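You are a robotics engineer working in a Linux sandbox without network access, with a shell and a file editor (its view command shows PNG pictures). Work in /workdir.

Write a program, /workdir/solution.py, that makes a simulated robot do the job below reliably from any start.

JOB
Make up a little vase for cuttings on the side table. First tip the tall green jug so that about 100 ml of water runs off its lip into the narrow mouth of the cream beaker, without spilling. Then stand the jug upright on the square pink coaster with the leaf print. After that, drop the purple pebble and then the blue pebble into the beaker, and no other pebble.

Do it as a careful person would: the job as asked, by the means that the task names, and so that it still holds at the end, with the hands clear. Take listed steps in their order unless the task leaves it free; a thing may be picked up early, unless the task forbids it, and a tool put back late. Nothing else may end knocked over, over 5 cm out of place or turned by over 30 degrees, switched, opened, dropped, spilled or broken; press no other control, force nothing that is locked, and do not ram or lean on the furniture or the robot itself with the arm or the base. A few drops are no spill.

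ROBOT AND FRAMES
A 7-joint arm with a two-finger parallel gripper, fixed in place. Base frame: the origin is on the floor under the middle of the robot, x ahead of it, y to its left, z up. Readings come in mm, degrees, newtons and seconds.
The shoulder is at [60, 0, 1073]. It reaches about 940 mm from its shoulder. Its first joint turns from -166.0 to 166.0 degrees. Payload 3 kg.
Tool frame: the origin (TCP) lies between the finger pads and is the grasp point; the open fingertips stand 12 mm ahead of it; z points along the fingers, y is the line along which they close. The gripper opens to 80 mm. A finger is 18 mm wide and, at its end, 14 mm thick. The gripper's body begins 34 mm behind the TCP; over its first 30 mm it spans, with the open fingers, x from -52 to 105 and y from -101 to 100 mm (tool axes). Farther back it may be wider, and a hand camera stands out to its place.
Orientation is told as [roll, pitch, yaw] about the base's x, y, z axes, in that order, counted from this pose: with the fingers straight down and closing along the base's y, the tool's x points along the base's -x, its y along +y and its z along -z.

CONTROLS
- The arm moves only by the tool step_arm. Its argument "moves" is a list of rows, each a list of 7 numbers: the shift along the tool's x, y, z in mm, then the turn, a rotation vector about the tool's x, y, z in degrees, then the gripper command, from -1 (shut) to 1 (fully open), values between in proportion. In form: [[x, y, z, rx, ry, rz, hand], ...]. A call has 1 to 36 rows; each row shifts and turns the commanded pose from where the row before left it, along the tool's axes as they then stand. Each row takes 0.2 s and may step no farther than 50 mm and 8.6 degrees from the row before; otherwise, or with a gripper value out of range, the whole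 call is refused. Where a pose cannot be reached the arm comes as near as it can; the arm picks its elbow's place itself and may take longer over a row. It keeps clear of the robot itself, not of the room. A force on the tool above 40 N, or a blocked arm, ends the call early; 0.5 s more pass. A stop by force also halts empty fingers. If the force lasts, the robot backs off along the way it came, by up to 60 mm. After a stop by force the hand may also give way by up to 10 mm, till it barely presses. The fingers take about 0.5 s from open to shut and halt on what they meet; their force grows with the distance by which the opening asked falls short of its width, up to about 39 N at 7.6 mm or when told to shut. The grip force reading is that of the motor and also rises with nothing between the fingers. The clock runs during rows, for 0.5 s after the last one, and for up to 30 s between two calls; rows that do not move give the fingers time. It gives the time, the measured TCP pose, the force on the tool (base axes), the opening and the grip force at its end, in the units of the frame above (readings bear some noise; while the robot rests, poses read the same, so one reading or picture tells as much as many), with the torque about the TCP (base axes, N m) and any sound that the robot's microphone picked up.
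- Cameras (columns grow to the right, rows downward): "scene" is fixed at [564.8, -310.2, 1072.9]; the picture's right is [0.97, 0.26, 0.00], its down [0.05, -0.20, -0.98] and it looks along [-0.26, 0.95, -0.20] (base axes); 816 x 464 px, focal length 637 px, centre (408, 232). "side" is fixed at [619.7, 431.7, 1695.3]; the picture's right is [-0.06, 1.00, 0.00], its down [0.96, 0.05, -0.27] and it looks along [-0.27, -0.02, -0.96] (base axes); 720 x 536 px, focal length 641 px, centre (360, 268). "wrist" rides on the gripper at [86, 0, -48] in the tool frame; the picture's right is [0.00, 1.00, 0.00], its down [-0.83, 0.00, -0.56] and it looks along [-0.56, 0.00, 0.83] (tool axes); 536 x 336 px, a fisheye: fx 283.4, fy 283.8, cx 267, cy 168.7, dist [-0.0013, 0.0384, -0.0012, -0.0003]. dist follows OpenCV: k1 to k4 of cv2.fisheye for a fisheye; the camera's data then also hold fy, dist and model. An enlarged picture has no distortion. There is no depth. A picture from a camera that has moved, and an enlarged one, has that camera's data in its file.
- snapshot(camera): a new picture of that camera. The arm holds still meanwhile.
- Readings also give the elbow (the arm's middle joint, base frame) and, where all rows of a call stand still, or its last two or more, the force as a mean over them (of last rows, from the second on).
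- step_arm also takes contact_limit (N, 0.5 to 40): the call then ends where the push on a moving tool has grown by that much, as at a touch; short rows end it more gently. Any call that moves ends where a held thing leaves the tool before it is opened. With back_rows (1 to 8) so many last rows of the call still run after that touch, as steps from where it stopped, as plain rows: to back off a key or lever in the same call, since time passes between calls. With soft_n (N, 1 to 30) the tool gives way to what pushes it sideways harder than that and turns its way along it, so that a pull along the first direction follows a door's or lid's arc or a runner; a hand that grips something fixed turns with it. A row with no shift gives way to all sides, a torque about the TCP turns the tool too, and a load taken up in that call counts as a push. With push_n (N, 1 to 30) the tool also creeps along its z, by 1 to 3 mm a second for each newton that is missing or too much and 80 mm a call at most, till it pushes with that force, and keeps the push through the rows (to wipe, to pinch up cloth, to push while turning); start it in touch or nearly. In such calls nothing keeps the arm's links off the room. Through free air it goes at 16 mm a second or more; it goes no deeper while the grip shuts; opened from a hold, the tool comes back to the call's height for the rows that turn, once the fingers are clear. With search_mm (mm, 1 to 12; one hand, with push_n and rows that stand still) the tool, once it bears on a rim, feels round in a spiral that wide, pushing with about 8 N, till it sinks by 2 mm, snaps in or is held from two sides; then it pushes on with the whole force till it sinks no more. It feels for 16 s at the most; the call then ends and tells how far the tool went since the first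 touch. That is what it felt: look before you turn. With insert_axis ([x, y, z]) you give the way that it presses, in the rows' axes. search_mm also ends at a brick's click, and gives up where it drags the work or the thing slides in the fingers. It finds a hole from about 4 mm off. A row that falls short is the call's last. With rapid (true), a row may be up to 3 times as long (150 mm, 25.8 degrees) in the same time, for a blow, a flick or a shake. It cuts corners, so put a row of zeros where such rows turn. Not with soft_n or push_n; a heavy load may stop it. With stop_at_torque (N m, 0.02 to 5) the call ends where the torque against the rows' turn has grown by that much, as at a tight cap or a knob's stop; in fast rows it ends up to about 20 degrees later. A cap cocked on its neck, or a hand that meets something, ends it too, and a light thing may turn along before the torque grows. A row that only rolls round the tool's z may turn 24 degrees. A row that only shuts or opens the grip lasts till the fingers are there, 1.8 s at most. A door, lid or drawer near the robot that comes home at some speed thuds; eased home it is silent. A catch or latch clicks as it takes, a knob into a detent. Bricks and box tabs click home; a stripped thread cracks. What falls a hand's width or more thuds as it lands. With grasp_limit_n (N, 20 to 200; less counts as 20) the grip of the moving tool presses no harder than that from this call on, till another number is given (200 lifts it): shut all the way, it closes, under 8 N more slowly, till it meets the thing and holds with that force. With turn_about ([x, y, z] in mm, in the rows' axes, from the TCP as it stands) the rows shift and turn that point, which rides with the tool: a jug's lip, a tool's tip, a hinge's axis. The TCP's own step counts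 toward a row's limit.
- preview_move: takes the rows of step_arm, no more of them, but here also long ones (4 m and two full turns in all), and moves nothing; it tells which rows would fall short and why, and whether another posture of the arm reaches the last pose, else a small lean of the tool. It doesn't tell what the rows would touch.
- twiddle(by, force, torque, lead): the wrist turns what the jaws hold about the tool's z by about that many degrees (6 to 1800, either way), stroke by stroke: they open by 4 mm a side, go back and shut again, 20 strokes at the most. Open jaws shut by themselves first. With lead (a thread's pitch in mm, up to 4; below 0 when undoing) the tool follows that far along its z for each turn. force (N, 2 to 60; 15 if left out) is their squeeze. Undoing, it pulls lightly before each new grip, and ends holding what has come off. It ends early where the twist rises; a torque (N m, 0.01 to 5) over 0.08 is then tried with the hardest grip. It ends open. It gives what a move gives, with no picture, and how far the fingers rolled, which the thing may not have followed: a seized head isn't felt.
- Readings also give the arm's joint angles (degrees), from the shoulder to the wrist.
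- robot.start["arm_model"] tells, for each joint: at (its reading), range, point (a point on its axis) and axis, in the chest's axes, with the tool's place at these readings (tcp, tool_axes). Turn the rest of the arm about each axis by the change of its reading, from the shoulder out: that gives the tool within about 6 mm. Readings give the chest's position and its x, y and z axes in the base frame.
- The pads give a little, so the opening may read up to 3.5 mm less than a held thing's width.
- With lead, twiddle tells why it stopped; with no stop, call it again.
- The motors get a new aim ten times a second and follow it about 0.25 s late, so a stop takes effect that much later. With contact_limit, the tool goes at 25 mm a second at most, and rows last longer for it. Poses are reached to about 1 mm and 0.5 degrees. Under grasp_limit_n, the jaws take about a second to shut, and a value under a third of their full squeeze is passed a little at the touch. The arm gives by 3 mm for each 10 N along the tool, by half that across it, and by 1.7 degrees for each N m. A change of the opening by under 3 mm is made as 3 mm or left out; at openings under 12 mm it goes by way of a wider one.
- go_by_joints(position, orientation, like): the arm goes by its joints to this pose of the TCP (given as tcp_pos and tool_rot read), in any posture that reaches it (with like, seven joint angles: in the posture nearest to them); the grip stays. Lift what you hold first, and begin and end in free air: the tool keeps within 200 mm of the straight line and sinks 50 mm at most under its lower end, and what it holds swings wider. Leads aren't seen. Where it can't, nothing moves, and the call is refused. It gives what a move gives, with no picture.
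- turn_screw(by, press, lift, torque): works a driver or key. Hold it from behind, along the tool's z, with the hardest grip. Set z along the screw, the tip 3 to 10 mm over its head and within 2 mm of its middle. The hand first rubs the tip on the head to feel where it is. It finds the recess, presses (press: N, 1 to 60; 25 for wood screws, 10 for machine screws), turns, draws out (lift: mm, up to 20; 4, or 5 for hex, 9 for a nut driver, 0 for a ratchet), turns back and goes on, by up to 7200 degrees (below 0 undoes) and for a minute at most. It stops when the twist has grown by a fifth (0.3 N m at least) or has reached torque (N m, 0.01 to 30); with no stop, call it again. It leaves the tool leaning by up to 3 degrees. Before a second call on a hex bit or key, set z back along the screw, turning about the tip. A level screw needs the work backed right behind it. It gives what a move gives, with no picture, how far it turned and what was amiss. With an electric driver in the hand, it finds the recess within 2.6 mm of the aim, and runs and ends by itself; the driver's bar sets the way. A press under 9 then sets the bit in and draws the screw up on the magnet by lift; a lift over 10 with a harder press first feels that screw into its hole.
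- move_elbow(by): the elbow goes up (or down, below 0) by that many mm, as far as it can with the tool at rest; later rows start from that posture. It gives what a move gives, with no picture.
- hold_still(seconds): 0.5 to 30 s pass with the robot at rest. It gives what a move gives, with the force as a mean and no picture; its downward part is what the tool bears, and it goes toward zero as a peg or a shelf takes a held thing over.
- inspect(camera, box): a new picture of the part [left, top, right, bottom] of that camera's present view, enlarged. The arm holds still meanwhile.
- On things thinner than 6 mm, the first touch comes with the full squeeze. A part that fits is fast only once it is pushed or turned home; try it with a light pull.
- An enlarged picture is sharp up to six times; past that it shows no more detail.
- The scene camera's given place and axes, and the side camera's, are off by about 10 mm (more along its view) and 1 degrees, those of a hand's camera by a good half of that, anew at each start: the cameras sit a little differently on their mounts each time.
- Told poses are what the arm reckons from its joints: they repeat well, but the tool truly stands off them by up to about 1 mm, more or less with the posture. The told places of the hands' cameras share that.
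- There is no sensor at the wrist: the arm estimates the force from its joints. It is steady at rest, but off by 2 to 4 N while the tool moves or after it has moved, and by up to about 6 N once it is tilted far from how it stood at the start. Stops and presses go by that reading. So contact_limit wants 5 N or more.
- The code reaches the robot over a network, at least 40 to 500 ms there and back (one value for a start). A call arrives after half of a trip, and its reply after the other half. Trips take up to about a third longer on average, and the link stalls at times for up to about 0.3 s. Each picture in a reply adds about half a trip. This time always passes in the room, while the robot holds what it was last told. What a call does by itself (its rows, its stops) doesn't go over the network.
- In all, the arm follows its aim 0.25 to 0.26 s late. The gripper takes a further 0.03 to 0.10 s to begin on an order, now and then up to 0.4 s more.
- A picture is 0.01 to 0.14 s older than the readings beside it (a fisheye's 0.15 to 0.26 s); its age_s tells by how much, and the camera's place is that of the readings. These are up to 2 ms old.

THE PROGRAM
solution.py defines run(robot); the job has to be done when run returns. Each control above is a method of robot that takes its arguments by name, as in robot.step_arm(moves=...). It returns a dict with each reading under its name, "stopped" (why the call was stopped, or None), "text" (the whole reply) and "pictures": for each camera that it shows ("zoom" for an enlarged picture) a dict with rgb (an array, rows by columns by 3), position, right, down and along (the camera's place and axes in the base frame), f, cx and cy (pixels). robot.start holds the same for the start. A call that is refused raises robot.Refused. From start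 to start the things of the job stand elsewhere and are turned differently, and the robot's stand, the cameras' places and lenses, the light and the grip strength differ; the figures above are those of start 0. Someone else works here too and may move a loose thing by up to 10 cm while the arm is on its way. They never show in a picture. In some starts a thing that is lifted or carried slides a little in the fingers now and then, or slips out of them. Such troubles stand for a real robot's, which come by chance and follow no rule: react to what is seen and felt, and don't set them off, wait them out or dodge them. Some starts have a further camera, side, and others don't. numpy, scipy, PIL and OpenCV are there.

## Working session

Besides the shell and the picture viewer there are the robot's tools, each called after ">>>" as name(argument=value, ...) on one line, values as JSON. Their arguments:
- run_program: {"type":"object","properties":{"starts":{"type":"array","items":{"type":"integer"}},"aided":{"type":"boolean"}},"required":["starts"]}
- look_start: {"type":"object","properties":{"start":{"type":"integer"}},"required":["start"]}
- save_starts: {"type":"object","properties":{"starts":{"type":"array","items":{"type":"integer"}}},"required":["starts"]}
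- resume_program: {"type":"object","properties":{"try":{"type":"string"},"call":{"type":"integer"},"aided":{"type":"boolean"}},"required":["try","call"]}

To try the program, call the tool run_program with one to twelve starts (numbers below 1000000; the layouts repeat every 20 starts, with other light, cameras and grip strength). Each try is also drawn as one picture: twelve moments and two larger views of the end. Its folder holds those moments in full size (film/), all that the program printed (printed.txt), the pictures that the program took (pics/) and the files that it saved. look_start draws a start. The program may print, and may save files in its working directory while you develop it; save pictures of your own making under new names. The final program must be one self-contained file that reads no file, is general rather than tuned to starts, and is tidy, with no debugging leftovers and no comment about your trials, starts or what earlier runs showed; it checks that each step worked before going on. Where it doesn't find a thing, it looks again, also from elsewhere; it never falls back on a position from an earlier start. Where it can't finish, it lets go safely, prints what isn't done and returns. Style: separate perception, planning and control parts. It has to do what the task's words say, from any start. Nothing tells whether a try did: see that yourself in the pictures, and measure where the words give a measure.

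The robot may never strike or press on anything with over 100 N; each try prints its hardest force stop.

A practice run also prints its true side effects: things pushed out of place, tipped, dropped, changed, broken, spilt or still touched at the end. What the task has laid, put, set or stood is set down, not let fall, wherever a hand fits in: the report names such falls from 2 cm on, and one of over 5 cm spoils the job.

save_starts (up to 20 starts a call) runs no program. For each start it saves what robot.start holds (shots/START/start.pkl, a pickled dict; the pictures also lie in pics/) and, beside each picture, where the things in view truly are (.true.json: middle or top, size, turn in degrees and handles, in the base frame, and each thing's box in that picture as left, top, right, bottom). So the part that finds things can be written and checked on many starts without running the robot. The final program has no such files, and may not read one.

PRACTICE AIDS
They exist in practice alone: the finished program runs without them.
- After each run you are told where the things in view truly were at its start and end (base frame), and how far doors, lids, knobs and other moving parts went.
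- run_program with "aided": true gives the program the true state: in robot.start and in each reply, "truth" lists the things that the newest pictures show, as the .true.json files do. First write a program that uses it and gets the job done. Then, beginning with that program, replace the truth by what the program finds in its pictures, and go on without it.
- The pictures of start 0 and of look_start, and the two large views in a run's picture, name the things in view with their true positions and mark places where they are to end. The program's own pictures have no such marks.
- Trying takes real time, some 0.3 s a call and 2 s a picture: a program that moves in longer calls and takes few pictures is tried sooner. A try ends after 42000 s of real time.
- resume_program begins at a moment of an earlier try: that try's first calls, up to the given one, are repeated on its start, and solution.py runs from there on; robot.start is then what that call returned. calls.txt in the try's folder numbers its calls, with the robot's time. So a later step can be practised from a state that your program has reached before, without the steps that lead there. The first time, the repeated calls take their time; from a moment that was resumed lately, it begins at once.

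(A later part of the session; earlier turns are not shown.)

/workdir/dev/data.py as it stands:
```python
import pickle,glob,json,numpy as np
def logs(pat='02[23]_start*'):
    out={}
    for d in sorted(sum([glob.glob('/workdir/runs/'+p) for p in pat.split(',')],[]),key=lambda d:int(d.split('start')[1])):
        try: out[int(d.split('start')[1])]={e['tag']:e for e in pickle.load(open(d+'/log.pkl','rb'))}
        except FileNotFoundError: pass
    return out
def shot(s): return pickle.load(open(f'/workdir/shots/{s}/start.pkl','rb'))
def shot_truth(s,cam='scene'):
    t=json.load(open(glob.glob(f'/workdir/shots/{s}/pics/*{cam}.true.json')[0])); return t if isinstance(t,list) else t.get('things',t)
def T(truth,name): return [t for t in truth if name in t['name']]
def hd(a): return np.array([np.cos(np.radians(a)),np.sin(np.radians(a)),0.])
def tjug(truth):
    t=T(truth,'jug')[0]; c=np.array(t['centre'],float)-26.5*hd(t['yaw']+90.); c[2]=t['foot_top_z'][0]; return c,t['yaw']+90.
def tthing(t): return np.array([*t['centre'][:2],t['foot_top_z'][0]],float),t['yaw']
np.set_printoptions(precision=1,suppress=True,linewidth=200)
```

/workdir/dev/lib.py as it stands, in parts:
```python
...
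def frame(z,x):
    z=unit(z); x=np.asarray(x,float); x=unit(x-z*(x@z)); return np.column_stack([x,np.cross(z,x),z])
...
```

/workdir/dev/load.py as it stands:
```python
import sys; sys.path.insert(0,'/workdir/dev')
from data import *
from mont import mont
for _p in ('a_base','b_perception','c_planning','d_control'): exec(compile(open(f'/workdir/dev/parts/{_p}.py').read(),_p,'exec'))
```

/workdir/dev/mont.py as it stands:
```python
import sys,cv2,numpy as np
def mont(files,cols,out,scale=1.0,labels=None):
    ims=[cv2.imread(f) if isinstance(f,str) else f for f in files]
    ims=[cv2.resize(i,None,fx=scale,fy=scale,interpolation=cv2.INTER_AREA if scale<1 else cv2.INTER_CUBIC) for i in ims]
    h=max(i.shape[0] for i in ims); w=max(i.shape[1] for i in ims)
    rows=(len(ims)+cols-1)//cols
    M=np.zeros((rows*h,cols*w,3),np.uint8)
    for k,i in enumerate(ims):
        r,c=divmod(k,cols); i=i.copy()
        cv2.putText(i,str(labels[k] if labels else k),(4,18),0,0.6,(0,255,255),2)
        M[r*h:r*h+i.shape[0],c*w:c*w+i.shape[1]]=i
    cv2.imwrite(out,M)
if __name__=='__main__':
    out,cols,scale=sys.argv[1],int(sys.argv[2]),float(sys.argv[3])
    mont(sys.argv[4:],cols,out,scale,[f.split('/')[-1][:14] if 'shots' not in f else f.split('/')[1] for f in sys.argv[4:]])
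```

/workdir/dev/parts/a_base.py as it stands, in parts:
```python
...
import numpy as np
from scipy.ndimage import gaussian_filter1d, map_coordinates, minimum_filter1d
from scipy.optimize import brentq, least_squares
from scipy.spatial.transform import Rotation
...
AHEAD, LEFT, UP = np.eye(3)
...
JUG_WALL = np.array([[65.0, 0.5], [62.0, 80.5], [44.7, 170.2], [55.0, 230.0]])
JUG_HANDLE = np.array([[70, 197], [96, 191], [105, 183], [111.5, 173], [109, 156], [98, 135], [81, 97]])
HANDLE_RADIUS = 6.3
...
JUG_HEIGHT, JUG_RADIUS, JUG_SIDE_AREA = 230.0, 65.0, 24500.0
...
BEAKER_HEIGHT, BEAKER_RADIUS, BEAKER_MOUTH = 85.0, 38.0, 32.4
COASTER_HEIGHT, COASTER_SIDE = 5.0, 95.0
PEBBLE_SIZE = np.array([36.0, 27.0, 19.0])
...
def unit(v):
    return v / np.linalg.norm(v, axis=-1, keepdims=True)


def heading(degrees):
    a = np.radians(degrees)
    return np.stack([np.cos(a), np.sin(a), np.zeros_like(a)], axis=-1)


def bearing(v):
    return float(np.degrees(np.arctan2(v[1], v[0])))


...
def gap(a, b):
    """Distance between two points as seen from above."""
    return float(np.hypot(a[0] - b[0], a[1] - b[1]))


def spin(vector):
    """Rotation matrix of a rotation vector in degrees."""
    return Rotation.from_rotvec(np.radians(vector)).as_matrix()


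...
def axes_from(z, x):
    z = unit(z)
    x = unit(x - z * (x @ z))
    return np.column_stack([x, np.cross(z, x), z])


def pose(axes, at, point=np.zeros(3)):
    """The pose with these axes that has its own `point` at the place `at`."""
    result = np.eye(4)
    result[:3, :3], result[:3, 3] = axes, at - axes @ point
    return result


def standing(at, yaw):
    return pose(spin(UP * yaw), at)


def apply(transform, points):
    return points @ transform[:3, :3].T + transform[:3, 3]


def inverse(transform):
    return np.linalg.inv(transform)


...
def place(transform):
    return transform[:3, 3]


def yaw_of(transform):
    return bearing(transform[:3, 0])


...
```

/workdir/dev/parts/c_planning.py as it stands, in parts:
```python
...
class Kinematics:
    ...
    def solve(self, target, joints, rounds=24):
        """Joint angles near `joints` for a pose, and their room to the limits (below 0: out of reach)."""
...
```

```bash
cd /workdir; cat > dev/parts/b_perception.py <<'E'
# ---------------------------------------------------------------------------------------------
# Perception
# ---------------------------------------------------------------------------------------------

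MAP_STEP = 2.0
WOOD_TINT = np.array([0.10, -0.11])  # redness and blueness of the table in white light


class View:
    """A picture and the camera that took it; `camera` is the told pose until it is corrected."""

    def __init__(self, picture, tool=None, cast=(0.0, 0.0)):
        self.rgb = picture["rgb"].astype(np.float32)
        axes = Rotation.from_matrix(np.column_stack([picture[key] for key in ("right", "down", "along")]))
        self.camera = self.told = pose(axes.as_matrix(), np.array(picture["position"], dtype=float))
        self.tool = tool
        self.focal = np.array([picture["f"], picture.get("fy", picture["f"])])
        self.centre = np.array([picture["cx"], picture["cy"]])
        self.fisheye = np.r_[picture["dist"][::-1], 1.0] if picture.get("model") == "fisheye" else None
        red, green, blue = np.moveaxis(self.rgb, -1, 0)
        self.light = (red + green + blue) / 3
        self.redness = np.log((red + 8) / (green + 8)) - cast[0]
        self.blueness = np.log((blue + 8) / (green + 8)) - cast[1]

    def pixels(self, local):
        """Columns and rows of points in the camera's frame."""
        if self.fisheye is None:
            return self.centre + self.focal * local[..., :2] / np.maximum(local[..., 2:], 1e-3)
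        off_axis = np.linalg.norm(local[..., :2], axis=-1, keepdims=True) + 1e-9
        angle = np.arctan2(off_axis, local[..., 2:])
        return self.centre + self.focal * local[..., :2] / off_axis * angle * np.polyval(self.fisheye, angle ** 2)

    def project(self, points):
        return self.pixels(apply(inverse(self.camera), points))

    def read(self, image, pixels):
        """The image's values at these pixels; NaN outside it."""
        return map_coordinates(image.astype(np.float32), [pixels[..., 1], pixels[..., 0]], order=1, cval=np.nan)

    def at(self, image, points):
        return self.read(image, self.project(points))

    def box(self, point, radius):
        """The part of the picture that shows a ball round a point."""
        half = radius * self.focal[0] / np.linalg.norm(point - place(self.camera))
        corners = np.clip(self.project(point) + [[-half], [half]], 0, self.light.shape[::-1])
        return [int(v) for v in corners.ravel()]


def level_grid(middle, reach):
    """Points on a level square round `middle`: a picture read at them is a map seen from above."""
    steps = np.arange(-reach, reach + 1, MAP_STEP)
    return middle + steps[:, None, None] * LEFT + steps[None, :, None] * AHEAD


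def ring(radius, z, count):
    """Points of a level circle, and the directions along it."""
    angles = np.arange(count) * 360.0 / count
    return heading(angles) * radius + UP * z, heading(angles + 90)


def along_path(corners, step):
    """Points along a line of straight pieces, clear of its corners, and the directions along it."""
    points, directions = [], []
    for start, end in zip(corners, corners[1:]):
        count = max(1, int(np.linalg.norm(end - start) / step))
        points.append(start + np.outer((np.arange(count) + 0.5) / count, end - start))
        directions.append(np.tile(unit(end - start), (count, 1)))
    return np.vstack(points), np.vstack(directions)


class Shape:
    """The looks of a thing, in its own frame.

    `mask(view)` is an image that is high on the thing, `tone(view)` one in which its edge is measured.
    `top()` gives points and outward directions of the level outline, `height` above the table, by which
    it is searched for at the turns `yaws`. `outline(eye)` gives the points of its outline as seen from
    an eye, the directions along it and those outward across it.
    """
    yaws, reaches = [0.0], (5, 3, 2)

    def plausible(self, view, thing):
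        return True


class JugShape(Shape):
    name, height = "green jug", JUG_HEIGHT
    handle = np.insert(JUG_HANDLE, 1, 0.0, axis=1)

    def mask(self, view):
        return np.clip((-0.02 - view.redness) / 0.06, 0, 1)

    def tone(self, view):
        return view.rgb[..., 1] - view.rgb[..., 0]

    def top(self):
        points, _ = ring(JUG_WALL[-1, 0], 0, 48)
        return points, unit(points)

    def covers(self, eye, points):
        """Whether the jug's body lies on the lines of sight through these points."""
        rays = unit(points - eye)
        on_ray = points[:, None] + rays[:, None] * np.r_[-250:-20:5, -20:20:0.5, 20:250:5][:, None]
        wall = np.interp(on_ray[..., 2], JUG_WALL[:, 1], JUG_WALL[:, 0], left=-1, right=-1)
        return (np.hypot(on_ray[..., 0], on_ray[..., 1]) < wall).any(axis=1)

    def body_outline(self, eye):
        profile, slopes = along_path(np.insert(JUG_WALL, 1, 0.0, axis=1), 6)
        cosines = (profile[:, 0] + slopes[:, 0] / slopes[:, 2] * (eye[2] - profile[:, 2])) / (gap(eye, UP) + 1e-6)
        grazed = np.abs(cosines) < 0.98
        curves = [ring(radius, z, 72) for radius, z in JUG_WALL[[0, 1, 3]]]
        for side in (-1, 1):
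            out = heading(bearing(eye) + side * np.degrees(np.arccos(cosines[grazed])))
            curves.append([out * part[grazed, :1] + UP * part[grazed, 2:] for part in (profile, slopes)])
        points, along = (np.tile(np.vstack(part), (2, 1)) for part in zip(*curves))
        along[len(points) // 2:] *= -1
        across = unit(np.cross(along, points - eye))
        keep = self.covers(eye, points - 1.5 * across) & ~self.covers(eye, points + 0.7 * across)
        return points[keep], along[keep], across[keep]

    def handle_outline(self, eye):
        tube, along = (np.tile(part, (2, 1)) for part in along_path(self.handle, 4))
        along[len(tube) // 2:] *= -1
        across = unit(np.cross(along, tube - eye))
        beside = unit(tube + (HANDLE_RADIUS + 2) * across - eye)
        keep = np.linalg.norm(np.cross(beside[:, None], tube - eye), axis=-1).min(axis=1) > HANDLE_RADIUS + 1
        keep &= ~self.covers(eye, tube + (HANDLE_RADIUS + 4) * across) & ~self.covers(eye, tube)
        return (tube + HANDLE_RADIUS * across)[keep], along[keep], across[keep]

    def outline(self, eye):
        return tuple(np.vstack(parts) for parts in zip(self.body_outline(eye), self.handle_outline(eye)))

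    def handle_seen(self, view, jug):
        """The jug, turned to where the picture shows its handle."""
        tube, mask = along_path(self.handle, 6)[0], cv2.blur(self.mask(view), (5, 5))

        def score(turned):
            hidden = self.covers(apply(inverse(turned), place(view.camera)), tube)
            return np.where(hidden, 0.3, np.nan_to_num(view.at(mask, apply(turned, tube)))).mean()

        return max((standing(place(jug), yaw) for yaw in range(0, 360, 3)), key=score)


class BeakerShape(Shape):
    """Known by the edge between its bright rim and its darker inside."""
    name, height, reaches = "cream beaker", BEAKER_HEIGHT, (4, 3, 2)

    def mask(self, view):
        return np.log(view.light + 8) * 2.5

    def tone(self, view):
        return 0.4 * view.light

    def top(self):
        points, _ = ring(BEAKER_MOUTH, 0, 48)
        return points, -unit(points)

    def outline(self, eye):
        points, along = ring(BEAKER_MOUTH, BEAKER_HEIGHT, 60)
        return points, along, unit(np.cross(along, points - eye))

    def plausible(self, view, thing):
        rim = apply(thing, ring(BEAKER_MOUTH + 1.5, BEAKER_HEIGHT, 30)[0])
        return np.mean((np.abs(view.at(view.redness, rim) - 0.03) < 0.09) & (view.at(view.blueness, rim) < 0.02)) > 0.5


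class CoasterShape(Shape):
    name, height, yaws = "pink coaster", COASTER_HEIGHT, np.arange(0.0, 90.0, 5.0)
    border = along_path(heading(np.arange(45.0, 406.0, 90.0)) * COASTER_SIDE / np.sqrt(2), 7)

    def mask(self, view):
        return np.clip(np.minimum(view.redness - 0.12, view.blueness - 0.02) / 0.06, 0, 1)

    def tone(self, view):
        return (view.rgb[..., 0] + view.rgb[..., 2]) / 2 - view.rgb[..., 1]

    def top(self):
        points, along = self.border
        return points, np.cross(along, UP)

    def outline(self, eye):
        points, along = self.border
        points = points + UP * self.height
        return points, along, -unit(np.cross(along, points - eye))


class PebbleShape(Shape):
    """`hue` is the sign of the redness that comes with the pebble's blueness, or 0 for one without colour."""
    height, yaws, reaches = PEBBLE_SIZE[2] / 2, np.arange(0.0, 180.0, 15.0), (6, 4, 4)

    def __init__(self, colour, hue):
        self.name, self.hue = colour + " pebble", hue

    def vivid(self, view):
        return ((view.blueness > 0.16) & (view.redness < 0.9 * view.blueness) & (view.light > 60)).astype(np.float32)

    def mask(self, view):
        vivid = self.vivid(view)
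        amount, red = (cv2.GaussianBlur(part.astype(np.float32), (0, 0), 7) for part in (vivid, vivid * view.redness))
        if self.hue == 0:
            return np.clip((view.blueness - view.redness + 0.17) / 0.08, 0, 1) * (amount < 0.01)
        return np.clip((view.blueness + 0.06) / 0.15, 0, 1) * (amount > 0.02) * (self.hue * (red - 0.01 * amount) > 0)

    def tone(self, view):
        return 150 * (view.blueness - 0.6 * view.redness * (self.hue <= 0))

    def top(self):
        points, _ = ring(1.0, 0, 32)
        return points * PEBBLE_SIZE / 2, unit(points / PEBBLE_SIZE)

    def outline(self, eye):
        half, middle = PEBBLE_SIZE / 2, UP * self.height
        axes = axes_from((eye - middle) / half, AHEAD)
        points, along = (part @ axes.T * half for part in ring(1.0, 0, 32))
        return points + middle, unit(along), -unit(np.cross(along, points + middle - eye))

    def plausible(self, view, thing):
        """It has its colour, and there is wood round it."""
        coloured = np.nan_to_num(view.at(self.vivid(view), level_grid(place(thing) + UP * self.height, 10))).mean()
        around = apply(thing, ring(27, 0, 60)[0])
        tints = np.column_stack([view.at(view.redness, around), view.at(view.blueness, around)])
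        light = view.at(view.light, around)
        wood = (np.abs(tints - WOOD_TINT) < 0.07).all(axis=1) & (np.abs(light - np.roll(light, 1)) < 0.06 * light)
        return wood.mean() > 0.3 and (self.hue == 0 or coloured > 0.12)


JUG, BEAKER, COASTER = JugShape(), BeakerShape(), CoasterShape()
PURPLE, BLUE, GREY = PebbleShape("purple", 1), PebbleShape("blue", -1), PebbleShape("grey", 0)


def search(view, shape, middle, reach):
    """The pose of a standing shape within `reach` of `middle` whose top fits best, and a score up to 1."""
    margin = 36
    grid = level_grid(middle + UP * shape.height, reach + margin * MAP_STEP)
    flat = cv2.GaussianBlur(view.at(shape.mask(view), grid), (5, 5), 0.9)
    slopes = np.nan_to_num(np.array(np.gradient(flat))[::-1])
    slopes /= np.hypot(np.linalg.norm(slopes, axis=0), 0.08)
    size, best, best_score = len(grid) - 2 * margin, None, -1.0
    for yaw in shape.yaws:
        points, across = (part @ spin(UP * yaw).T for part in shape.top())
        score = np.zeros((size, size))
        for (column, row), (x, y) in zip(np.rint(points[:, :2] / MAP_STEP).astype(int) + margin, across[:, :2]):
            part = slopes[:, row:row + size, column:column + size]
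            score -= (x * part[0] + y * part[1]) / len(points)
        if score.max() > best_score:
            row, column = np.unravel_index(score.argmax(), score.shape)
            best, best_score = standing(grid[row + margin, column + margin] - UP * shape.height, yaw), score.max()
    return best, best_score


def trace(view, shape, seen, reach):
    """Looks for edges within `reach` pixels of a shape's outline; `seen` is its pose in the camera's frame.

    Gives the outline's points that have an edge, for each the plane through the camera in which that
    edge lies (scaled so that distances from it come in pixels), and how many points were in view.
    """
    points, along, across = shape.outline(place(inverse(seen)))
    rays, along, across = unit(apply(seen, points)), along @ seen[:3, :3].T, across @ seen[:3, :3].T
    steps = np.arange(-reach - 2, reach + 2.1, 0.5)
    pixels = view.pixels(rays[:, None] + across[:, None] * steps[:, None] / view.focal[0])
    tones, masks = (view.read(image, pixels) for image in (shape.tone(view), shape.mask(view)))
    in_view = np.isfinite(tones).all(axis=1)
    fall = -2 * gaussian_filter1d(np.nan_to_num(tones), 1.5, axis=1, order=1)
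    fitting = np.clip(-20 * gaussian_filter1d(np.nan_to_num(masks), 2.5, axis=1, order=1), 0, 1)
    index = 3 + (np.clip(fall, 0, 12) * fitting * np.exp(-0.5 * (steps / (reach + 1)) ** 2))[:, 3:-3].argmax(axis=1)
    rows = np.arange(len(points))
    for _ in range(2):
        index = index - 1 + fall[rows[:, None], index[:, None] + [-1, 0, 1]].argmax(axis=1)
    before, peak, after = (fall[rows, index + step] for step in (-1, 0, 1))
    found = in_view & (peak > 2.0) & (peak >= np.maximum(before, after)) & (fitting[rows, index] > 0.3)
    offset = steps[index] + 0.25 * (after - before) / np.maximum(2 * peak - before - after, 1e-6)
    planes = unit(np.cross(along, rays + across * offset[:, None] / view.focal[0])) * view.focal[0]
    return points[found], planes[found], int(in_view.sum())


def fit(pairs, model, spreads, reaches, first=None):
    """Fits outlines to edges. `pairs` are (view, shape); `model(x)` gives each shape's pose in its camera's frame.

    The unknowns x are expected within `spreads` of zero. The edges are looked for once for each of
    `reaches`, the first time at the poses `first` if they are given. Gives x and, for each pair, the
    share of its outline that lies on an edge.
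    """
    x, spreads = np.zeros(len(spreads)), np.array(spreads, dtype=float)

    def misses(values):
        return [(unit(apply(seen, points)) * planes).sum(axis=1)
                for seen, (points, planes, _) in zip(model(values), traces)]

    for reach in reaches:
        traces = [trace(view, shape, seen, reach) for (view, shape), seen in zip(pairs, first or model(x))]
        first, miss = None, np.hstack(misses(x))
        slopes = np.column_stack([np.hstack(misses(x + step)) - miss for step in 0.01 * np.eye(len(x))]) / 0.01
        change = np.zeros(len(x))
        for scale in reach * np.array([4, 1, 0.5, 0.25, 0.25]):
            weighted = slopes.T / (1 + ((miss + slopes @ change) / scale) ** 2)
            change = -np.linalg.solve(weighted @ slopes + np.diag(spreads ** -2), weighted @ miss + x / spreads ** 2)
        x = x + change
    return x, [(np.abs(miss) < reaches[-1] / 1.4).sum() / max(count, 25) for miss, (_, _, count) in zip(misses(x), traces)]


def moved(thing, x, y, z, turn):
    return standing(place(thing) + [x, y, z], yaw_of(thing) + turn)


def refine(view, shape, thing, rise=0.01, reaches=None):
    """The pose of a standing thing near `thing` that fits the picture, and the share of its outline seen there."""
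    x, (share,) = fit([(view, shape)], lambda x: [inverse(view.camera) @ moved(thing, *x)], [10, 10, rise, 5],
                      reaches or shape.reaches)
    return moved(thing, *x), share


def locate(view, shape, near, reach, rises=(0.0,)):
    """A standing thing's pose within `reach` of the point `near`, or None; `rises` are heights to try."""
    thing, score = max((search(view, shape, near + UP * rise, reach) for rise in rises), key=lambda found: found[1])
    if score < 0.35:
        return None
    if shape is JUG:
        thing = JUG.handle_seen(view, thing)
    thing, share = refine(view, shape, thing, rise=20.0 if len(rises) > 1 else 0.01)
    return thing if share > 0.6 and shape.plausible(view, thing) else None


def spot_jug(view):
    """Roughly where the jug stands, by the size of the largest smooth green patch in a view from the side."""
    smooth = cv2.GaussianBlur(view.light, (0, 0), 1.0)
    grain = cv2.blur(np.abs(cv2.Laplacian(smooth, cv2.CV_32F)) / (smooth + 20), (7, 7))
    grey = (np.abs(view.redness) < 0.2) & (np.abs(view.redness + view.blueness) < 0.1) & (np.abs(view.light - 165) < 70)
    redness, blueness = (cv2.blur(tint - np.median(tint[grey]), (3, 3)) for tint in (view.redness, view.blueness))
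    green = (redness < -0.08) & (blueness < -0.02) & (blueness > -0.3)
    count, labels, stats, _ = cv2.connectedComponentsWithStats(
        cv2.erode((green & (grain < 0.012)).astype(np.uint8), np.ones((11, 11))))
    if count < 2 or stats[1:, cv2.CC_STAT_AREA].max() < 400:
        return None
    seed = (labels == 1 + stats[1:, cv2.CC_STAT_AREA].argmax()).astype(np.uint8)
    rows, columns = np.nonzero(cv2.dilate(seed, np.ones((25, 25))) & green)
    ray = np.r_[(np.array([columns.mean(), rows.mean()]) - view.centre) / view.focal, 1.0]
    depth = view.focal[0] * np.sqrt(JUG_SIDE_AREA * np.linalg.norm(ray) / len(rows))
    return apply(view.camera, ray * depth) - UP * 0.47 * JUG_HEIGHT


def colour_cast(view, middle):
    """How much redder and bluer than in white light the table looks round a point on it."""
    grid = level_grid(middle, 90)
    tints = np.stack([view.at(view.redness, grid), view.at(view.blueness, grid)], axis=-1).reshape(-1, 2) - WOOD_TINT
    wood = (np.abs(tints) < 0.1).all(axis=1)
    return np.median(tints[wood], axis=0) if wood.mean() > 0.1 else np.zeros(2)


class Mount:
    """How the hand's camera truly sits, compared with what the robot tells.

    `shift` and `turn` are in the tool's axes; `offset` lies between the told places of camera and tool.
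    """

    def __init__(self, shift=np.zeros(3), turn=np.zeros(3), offset=np.zeros(3)):
        self.shift, self.turn, self.offset = shift, turn, offset

    def camera(self, view):
        axes = view.tool[:3, :3]
        return pose(spin(axes @ self.turn) @ view.told[:3, :3], place(view.told) - self.offset + axes @ self.shift)


def calibrate(sightings):
    """Fits the camera's mount, the table's height and the things' poses to sightings (view, shape, pose, key).

    Sightings with the same key show a thing at the same place. Gives the mount, the poses by key, and
    the share of each sighting's outline that agrees.
    """
    views = {sighting[0] for sighting in sightings}
    offset = np.linalg.lstsq(np.vstack([np.hstack([np.eye(3), view.tool[:3, :3]]) for view in views] + [0.3 * np.eye(6)[:3]]),
                             np.hstack([place(view.told) - place(view.tool) for view in views] + [np.zeros(3)]),
                             rcond=None)[0][:3]
    guesses = {key: thing for _, _, thing, key in reversed(sightings)}
    table = np.median([place(thing)[2] for _, _, thing, _ in sightings])

    def unpack(x):
        things = {key: moved(thing, dx, dy, table + x[6] - place(thing)[2], turn)
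                  for (key, thing), (dx, dy, turn) in zip(guesses.items(), x[7:].reshape(-1, 3))}
        return Mount(x[:3], x[3:6], offset), things

    def model(x):
        mount, things = unpack(x)
        return [inverse(mount.camera(view)) @ things[key] for view, _, _, key in sightings]

    first = [inverse(view.camera) @ moved(thing, 0, 0, 0, 90 * round((yaw_of(guesses[key]) - yaw_of(thing)) / 90))
             for view, _, thing, key in sightings]
    x, shares = fit([sighting[:2] for sighting in sightings], model, [8] * 3 + [1] * 3 + [30] + [20, 20, 5] * len(guesses),
                    (3, 4, 2, 2), first)
    return (*unpack(x), shares)


def held_jug(view, held):
    """The jug's pose in the tool's frame, near the pose `held`, and the share of its outline seen there.

    The jug turns about the pinch and slides between the pads, but cannot move across them.
    """
    def slipped(x):
        return pose(spin(x[:3]), x[3:]) @ held

    tool = inverse(view.camera) @ view.tool
    x, (share,) = fit([(view, JUG)], lambda x: [tool @ slipped(x)], [0.7, 0.7, 0.7, 0.5, 0.1, 0.5], (24, 14, 8, 4, 2, 2))
    return slipped(x), share


def wall_edge(view, vessel, inside, image, levels):
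    """The height among `levels` at which an image falls most on a vessel's inner wall, and by how much.

    `inside` is the wall's profile. The edge is measured on the far side, where the eye sees it best.
    """
    eye = apply(inverse(vessel), place(view.camera))
    around = heading(bearing(-eye) + np.arange(-40.0, 40.0, 0.5))
    wall = around[:, None] * np.interp(levels, inside[:, 1], inside[:, 0])[:, None] + UP * levels[:, None]
    tones = view.at(image, apply(vessel, wall))
    for radius, z in inside[-2:]:
        crossing = wall + (eye - wall) * (z - wall[..., 2:]) / (eye[2] - wall[..., 2:])
        tones[(np.hypot(crossing[..., 0], crossing[..., 1]) > radius - 1) & (wall[..., 2] < z)] = np.nan
    step = levels[1] - levels[0]
    strips = tones.reshape(-1, 10, len(levels)).mean(axis=1)
    fall = np.nan_to_num(-gaussian_filter1d(strips, 0.6 / step, axis=1, order=1, mode="nearest") * 1.5 / step)
    overall = gaussian_filter1d(fall.mean(axis=0), 0.6 / step)
    close = fall * (np.abs(levels - levels[overall.argmax()]) < 3)
    clear = close.max(axis=1) >= 0.5 * np.median(close.max(axis=1))
    return trim_mean(levels[close.argmax(axis=1)][clear], 0.2), close.max(axis=1).mean()


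def jug_fill(view, jug):
    """The water in the standing jug in ml, from the strip of wet wall above its dark floor, or None."""
    floor, contrast = wall_edge(view, jug, JUG_INSIDE, -np.log(view.light), np.arange(-12.0, 20.0, 0.1))
    surface, wetness = wall_edge(view, jug, JUG_INSIDE, view.blueness, np.arange(floor + 6, floor + 50, 0.1))
    jug_fill.dbg = floor, contrast, surface, wetness
    return volume(JUG_INSIDE, JUG_INSIDE[0, 1] + surface - floor) if min(contrast, 4 * wetness) > 0.03 else None


def beaker_fill(view, beaker):
    """The water in the beaker in ml, from an enlarged view into it, or None."""
    beaker, share = refine(view, BEAKER, beaker, reaches=(14, 8, 5))
    if share < 0.5:
        return None
    surface, wetness = wall_edge(view, beaker, BEAKER_INSIDE, view.blueness - view.redness, np.arange(10.0, 78.0, 0.1))
    beaker_fill.dbg = surface, wetness
    return volume(BEAKER_INSIDE, surface) if wetness > 0.04 else 0.0


E
python3 - <<'E'
p='/workdir/dev/parts/a_base.py'; s=open(p).read()
s=s.replace("JUG_HANDLE = np.array([[70, 197]","JUG_INSIDE = np.array([[62.4, 3.0], [59.5, 80.5], [42.2, 170.2], [52.5, 230.0]])\nJUG_HANDLE = np.array([[70, 197]")
s=s.replace("COASTER_HEIGHT, COASTER_SIDE","BEAKER_INSIDE = np.array([[24.5, 5.0], [31.0, 14.0], [33.7, 27.0], [33.4, 60.0], [32.4, 85.0]])\nCOASTER_HEIGHT, COASTER_SIDE")
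s=s.replace(", minimum_filter1d","").replace("brentq, least_squares","brentq")
s+='''def volume(inside, level):
    """The ml that an upright vessel with the profile `inside` holds up to a level."""
    heights = np.linspace(inside[0, 1], level, 50)
    return float(np.pi * np.mean(np.interp(heights, inside[:, 1], inside[:, 0]) ** 2) * (level - inside[0, 1]) / 1000)


'''
open(p,'w').write(s)
E
cat > tmp/t.py <<'E'
exec(open('/workdir/dev/load.py').read())
ims=[]
for f in ['017_start0/l%dz'%i for i in range(5)]+['017_start2/l%dz'%i for i in range(5)]+['019_start2/lz']:
    try: r=pickle.load(open('/workdir/runs/'+f+'.pkl','rb'))
    except FileNotFoundError: continue
    v=View(r['pictures']['zoom']); B,_=tthing(T(r['truth'],'beaker')[0]); b=locate(v,BEAKER,B,30,(-12,0,12)) 
    if b is None: b,_=search(v,BEAKER,B,30)
    ml=beaker_fill(v,b); print(f,ml,np.round(beaker_fill.dbg,3)); im=v.rgb[...,::-1].astype(np.uint8).copy(); b,_=refine(v,BEAKER,b,reaches=(14,8,5))
    h=beaker_fill.dbg[0]
    for p in v.project(apply(b,ring(np.interp(h,*BEAKER_INSIDE.T[::-1]),h,40)[0])): cv2.circle(im,tuple(np.rint(p).astype(int)),1,(0,0,255),-1)
    ims.append(im)
mont(ims,4,'/workdir/tmp/a.png',0.75)
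E
python3 tmp/t.py
```

```text
017_start0/l0z 0.0 [34.  0.]
017_start0/l1z 0.0 [32.5  0. ]
017_start0/l2z 0.0 [33.4  0. ]
017_start0/l3z 0.0 [33.3  0. ]
017_start0/l4z 35.01152681448013 [18.2  0.2]
017_start2/l0z 0.0 [22.5  0. ]
017_start2/l1z 0.0 [26.5  0. ]
017_start2/l2z 0.0 [29.  0.]
017_start2/l3z 21.12590727986265 [13.8  0.2]
017_start2/l4z 63.16193157940451 [26.6  0.2]
019_start2/lz 99.59868880852048 [36.9  0.1]
```

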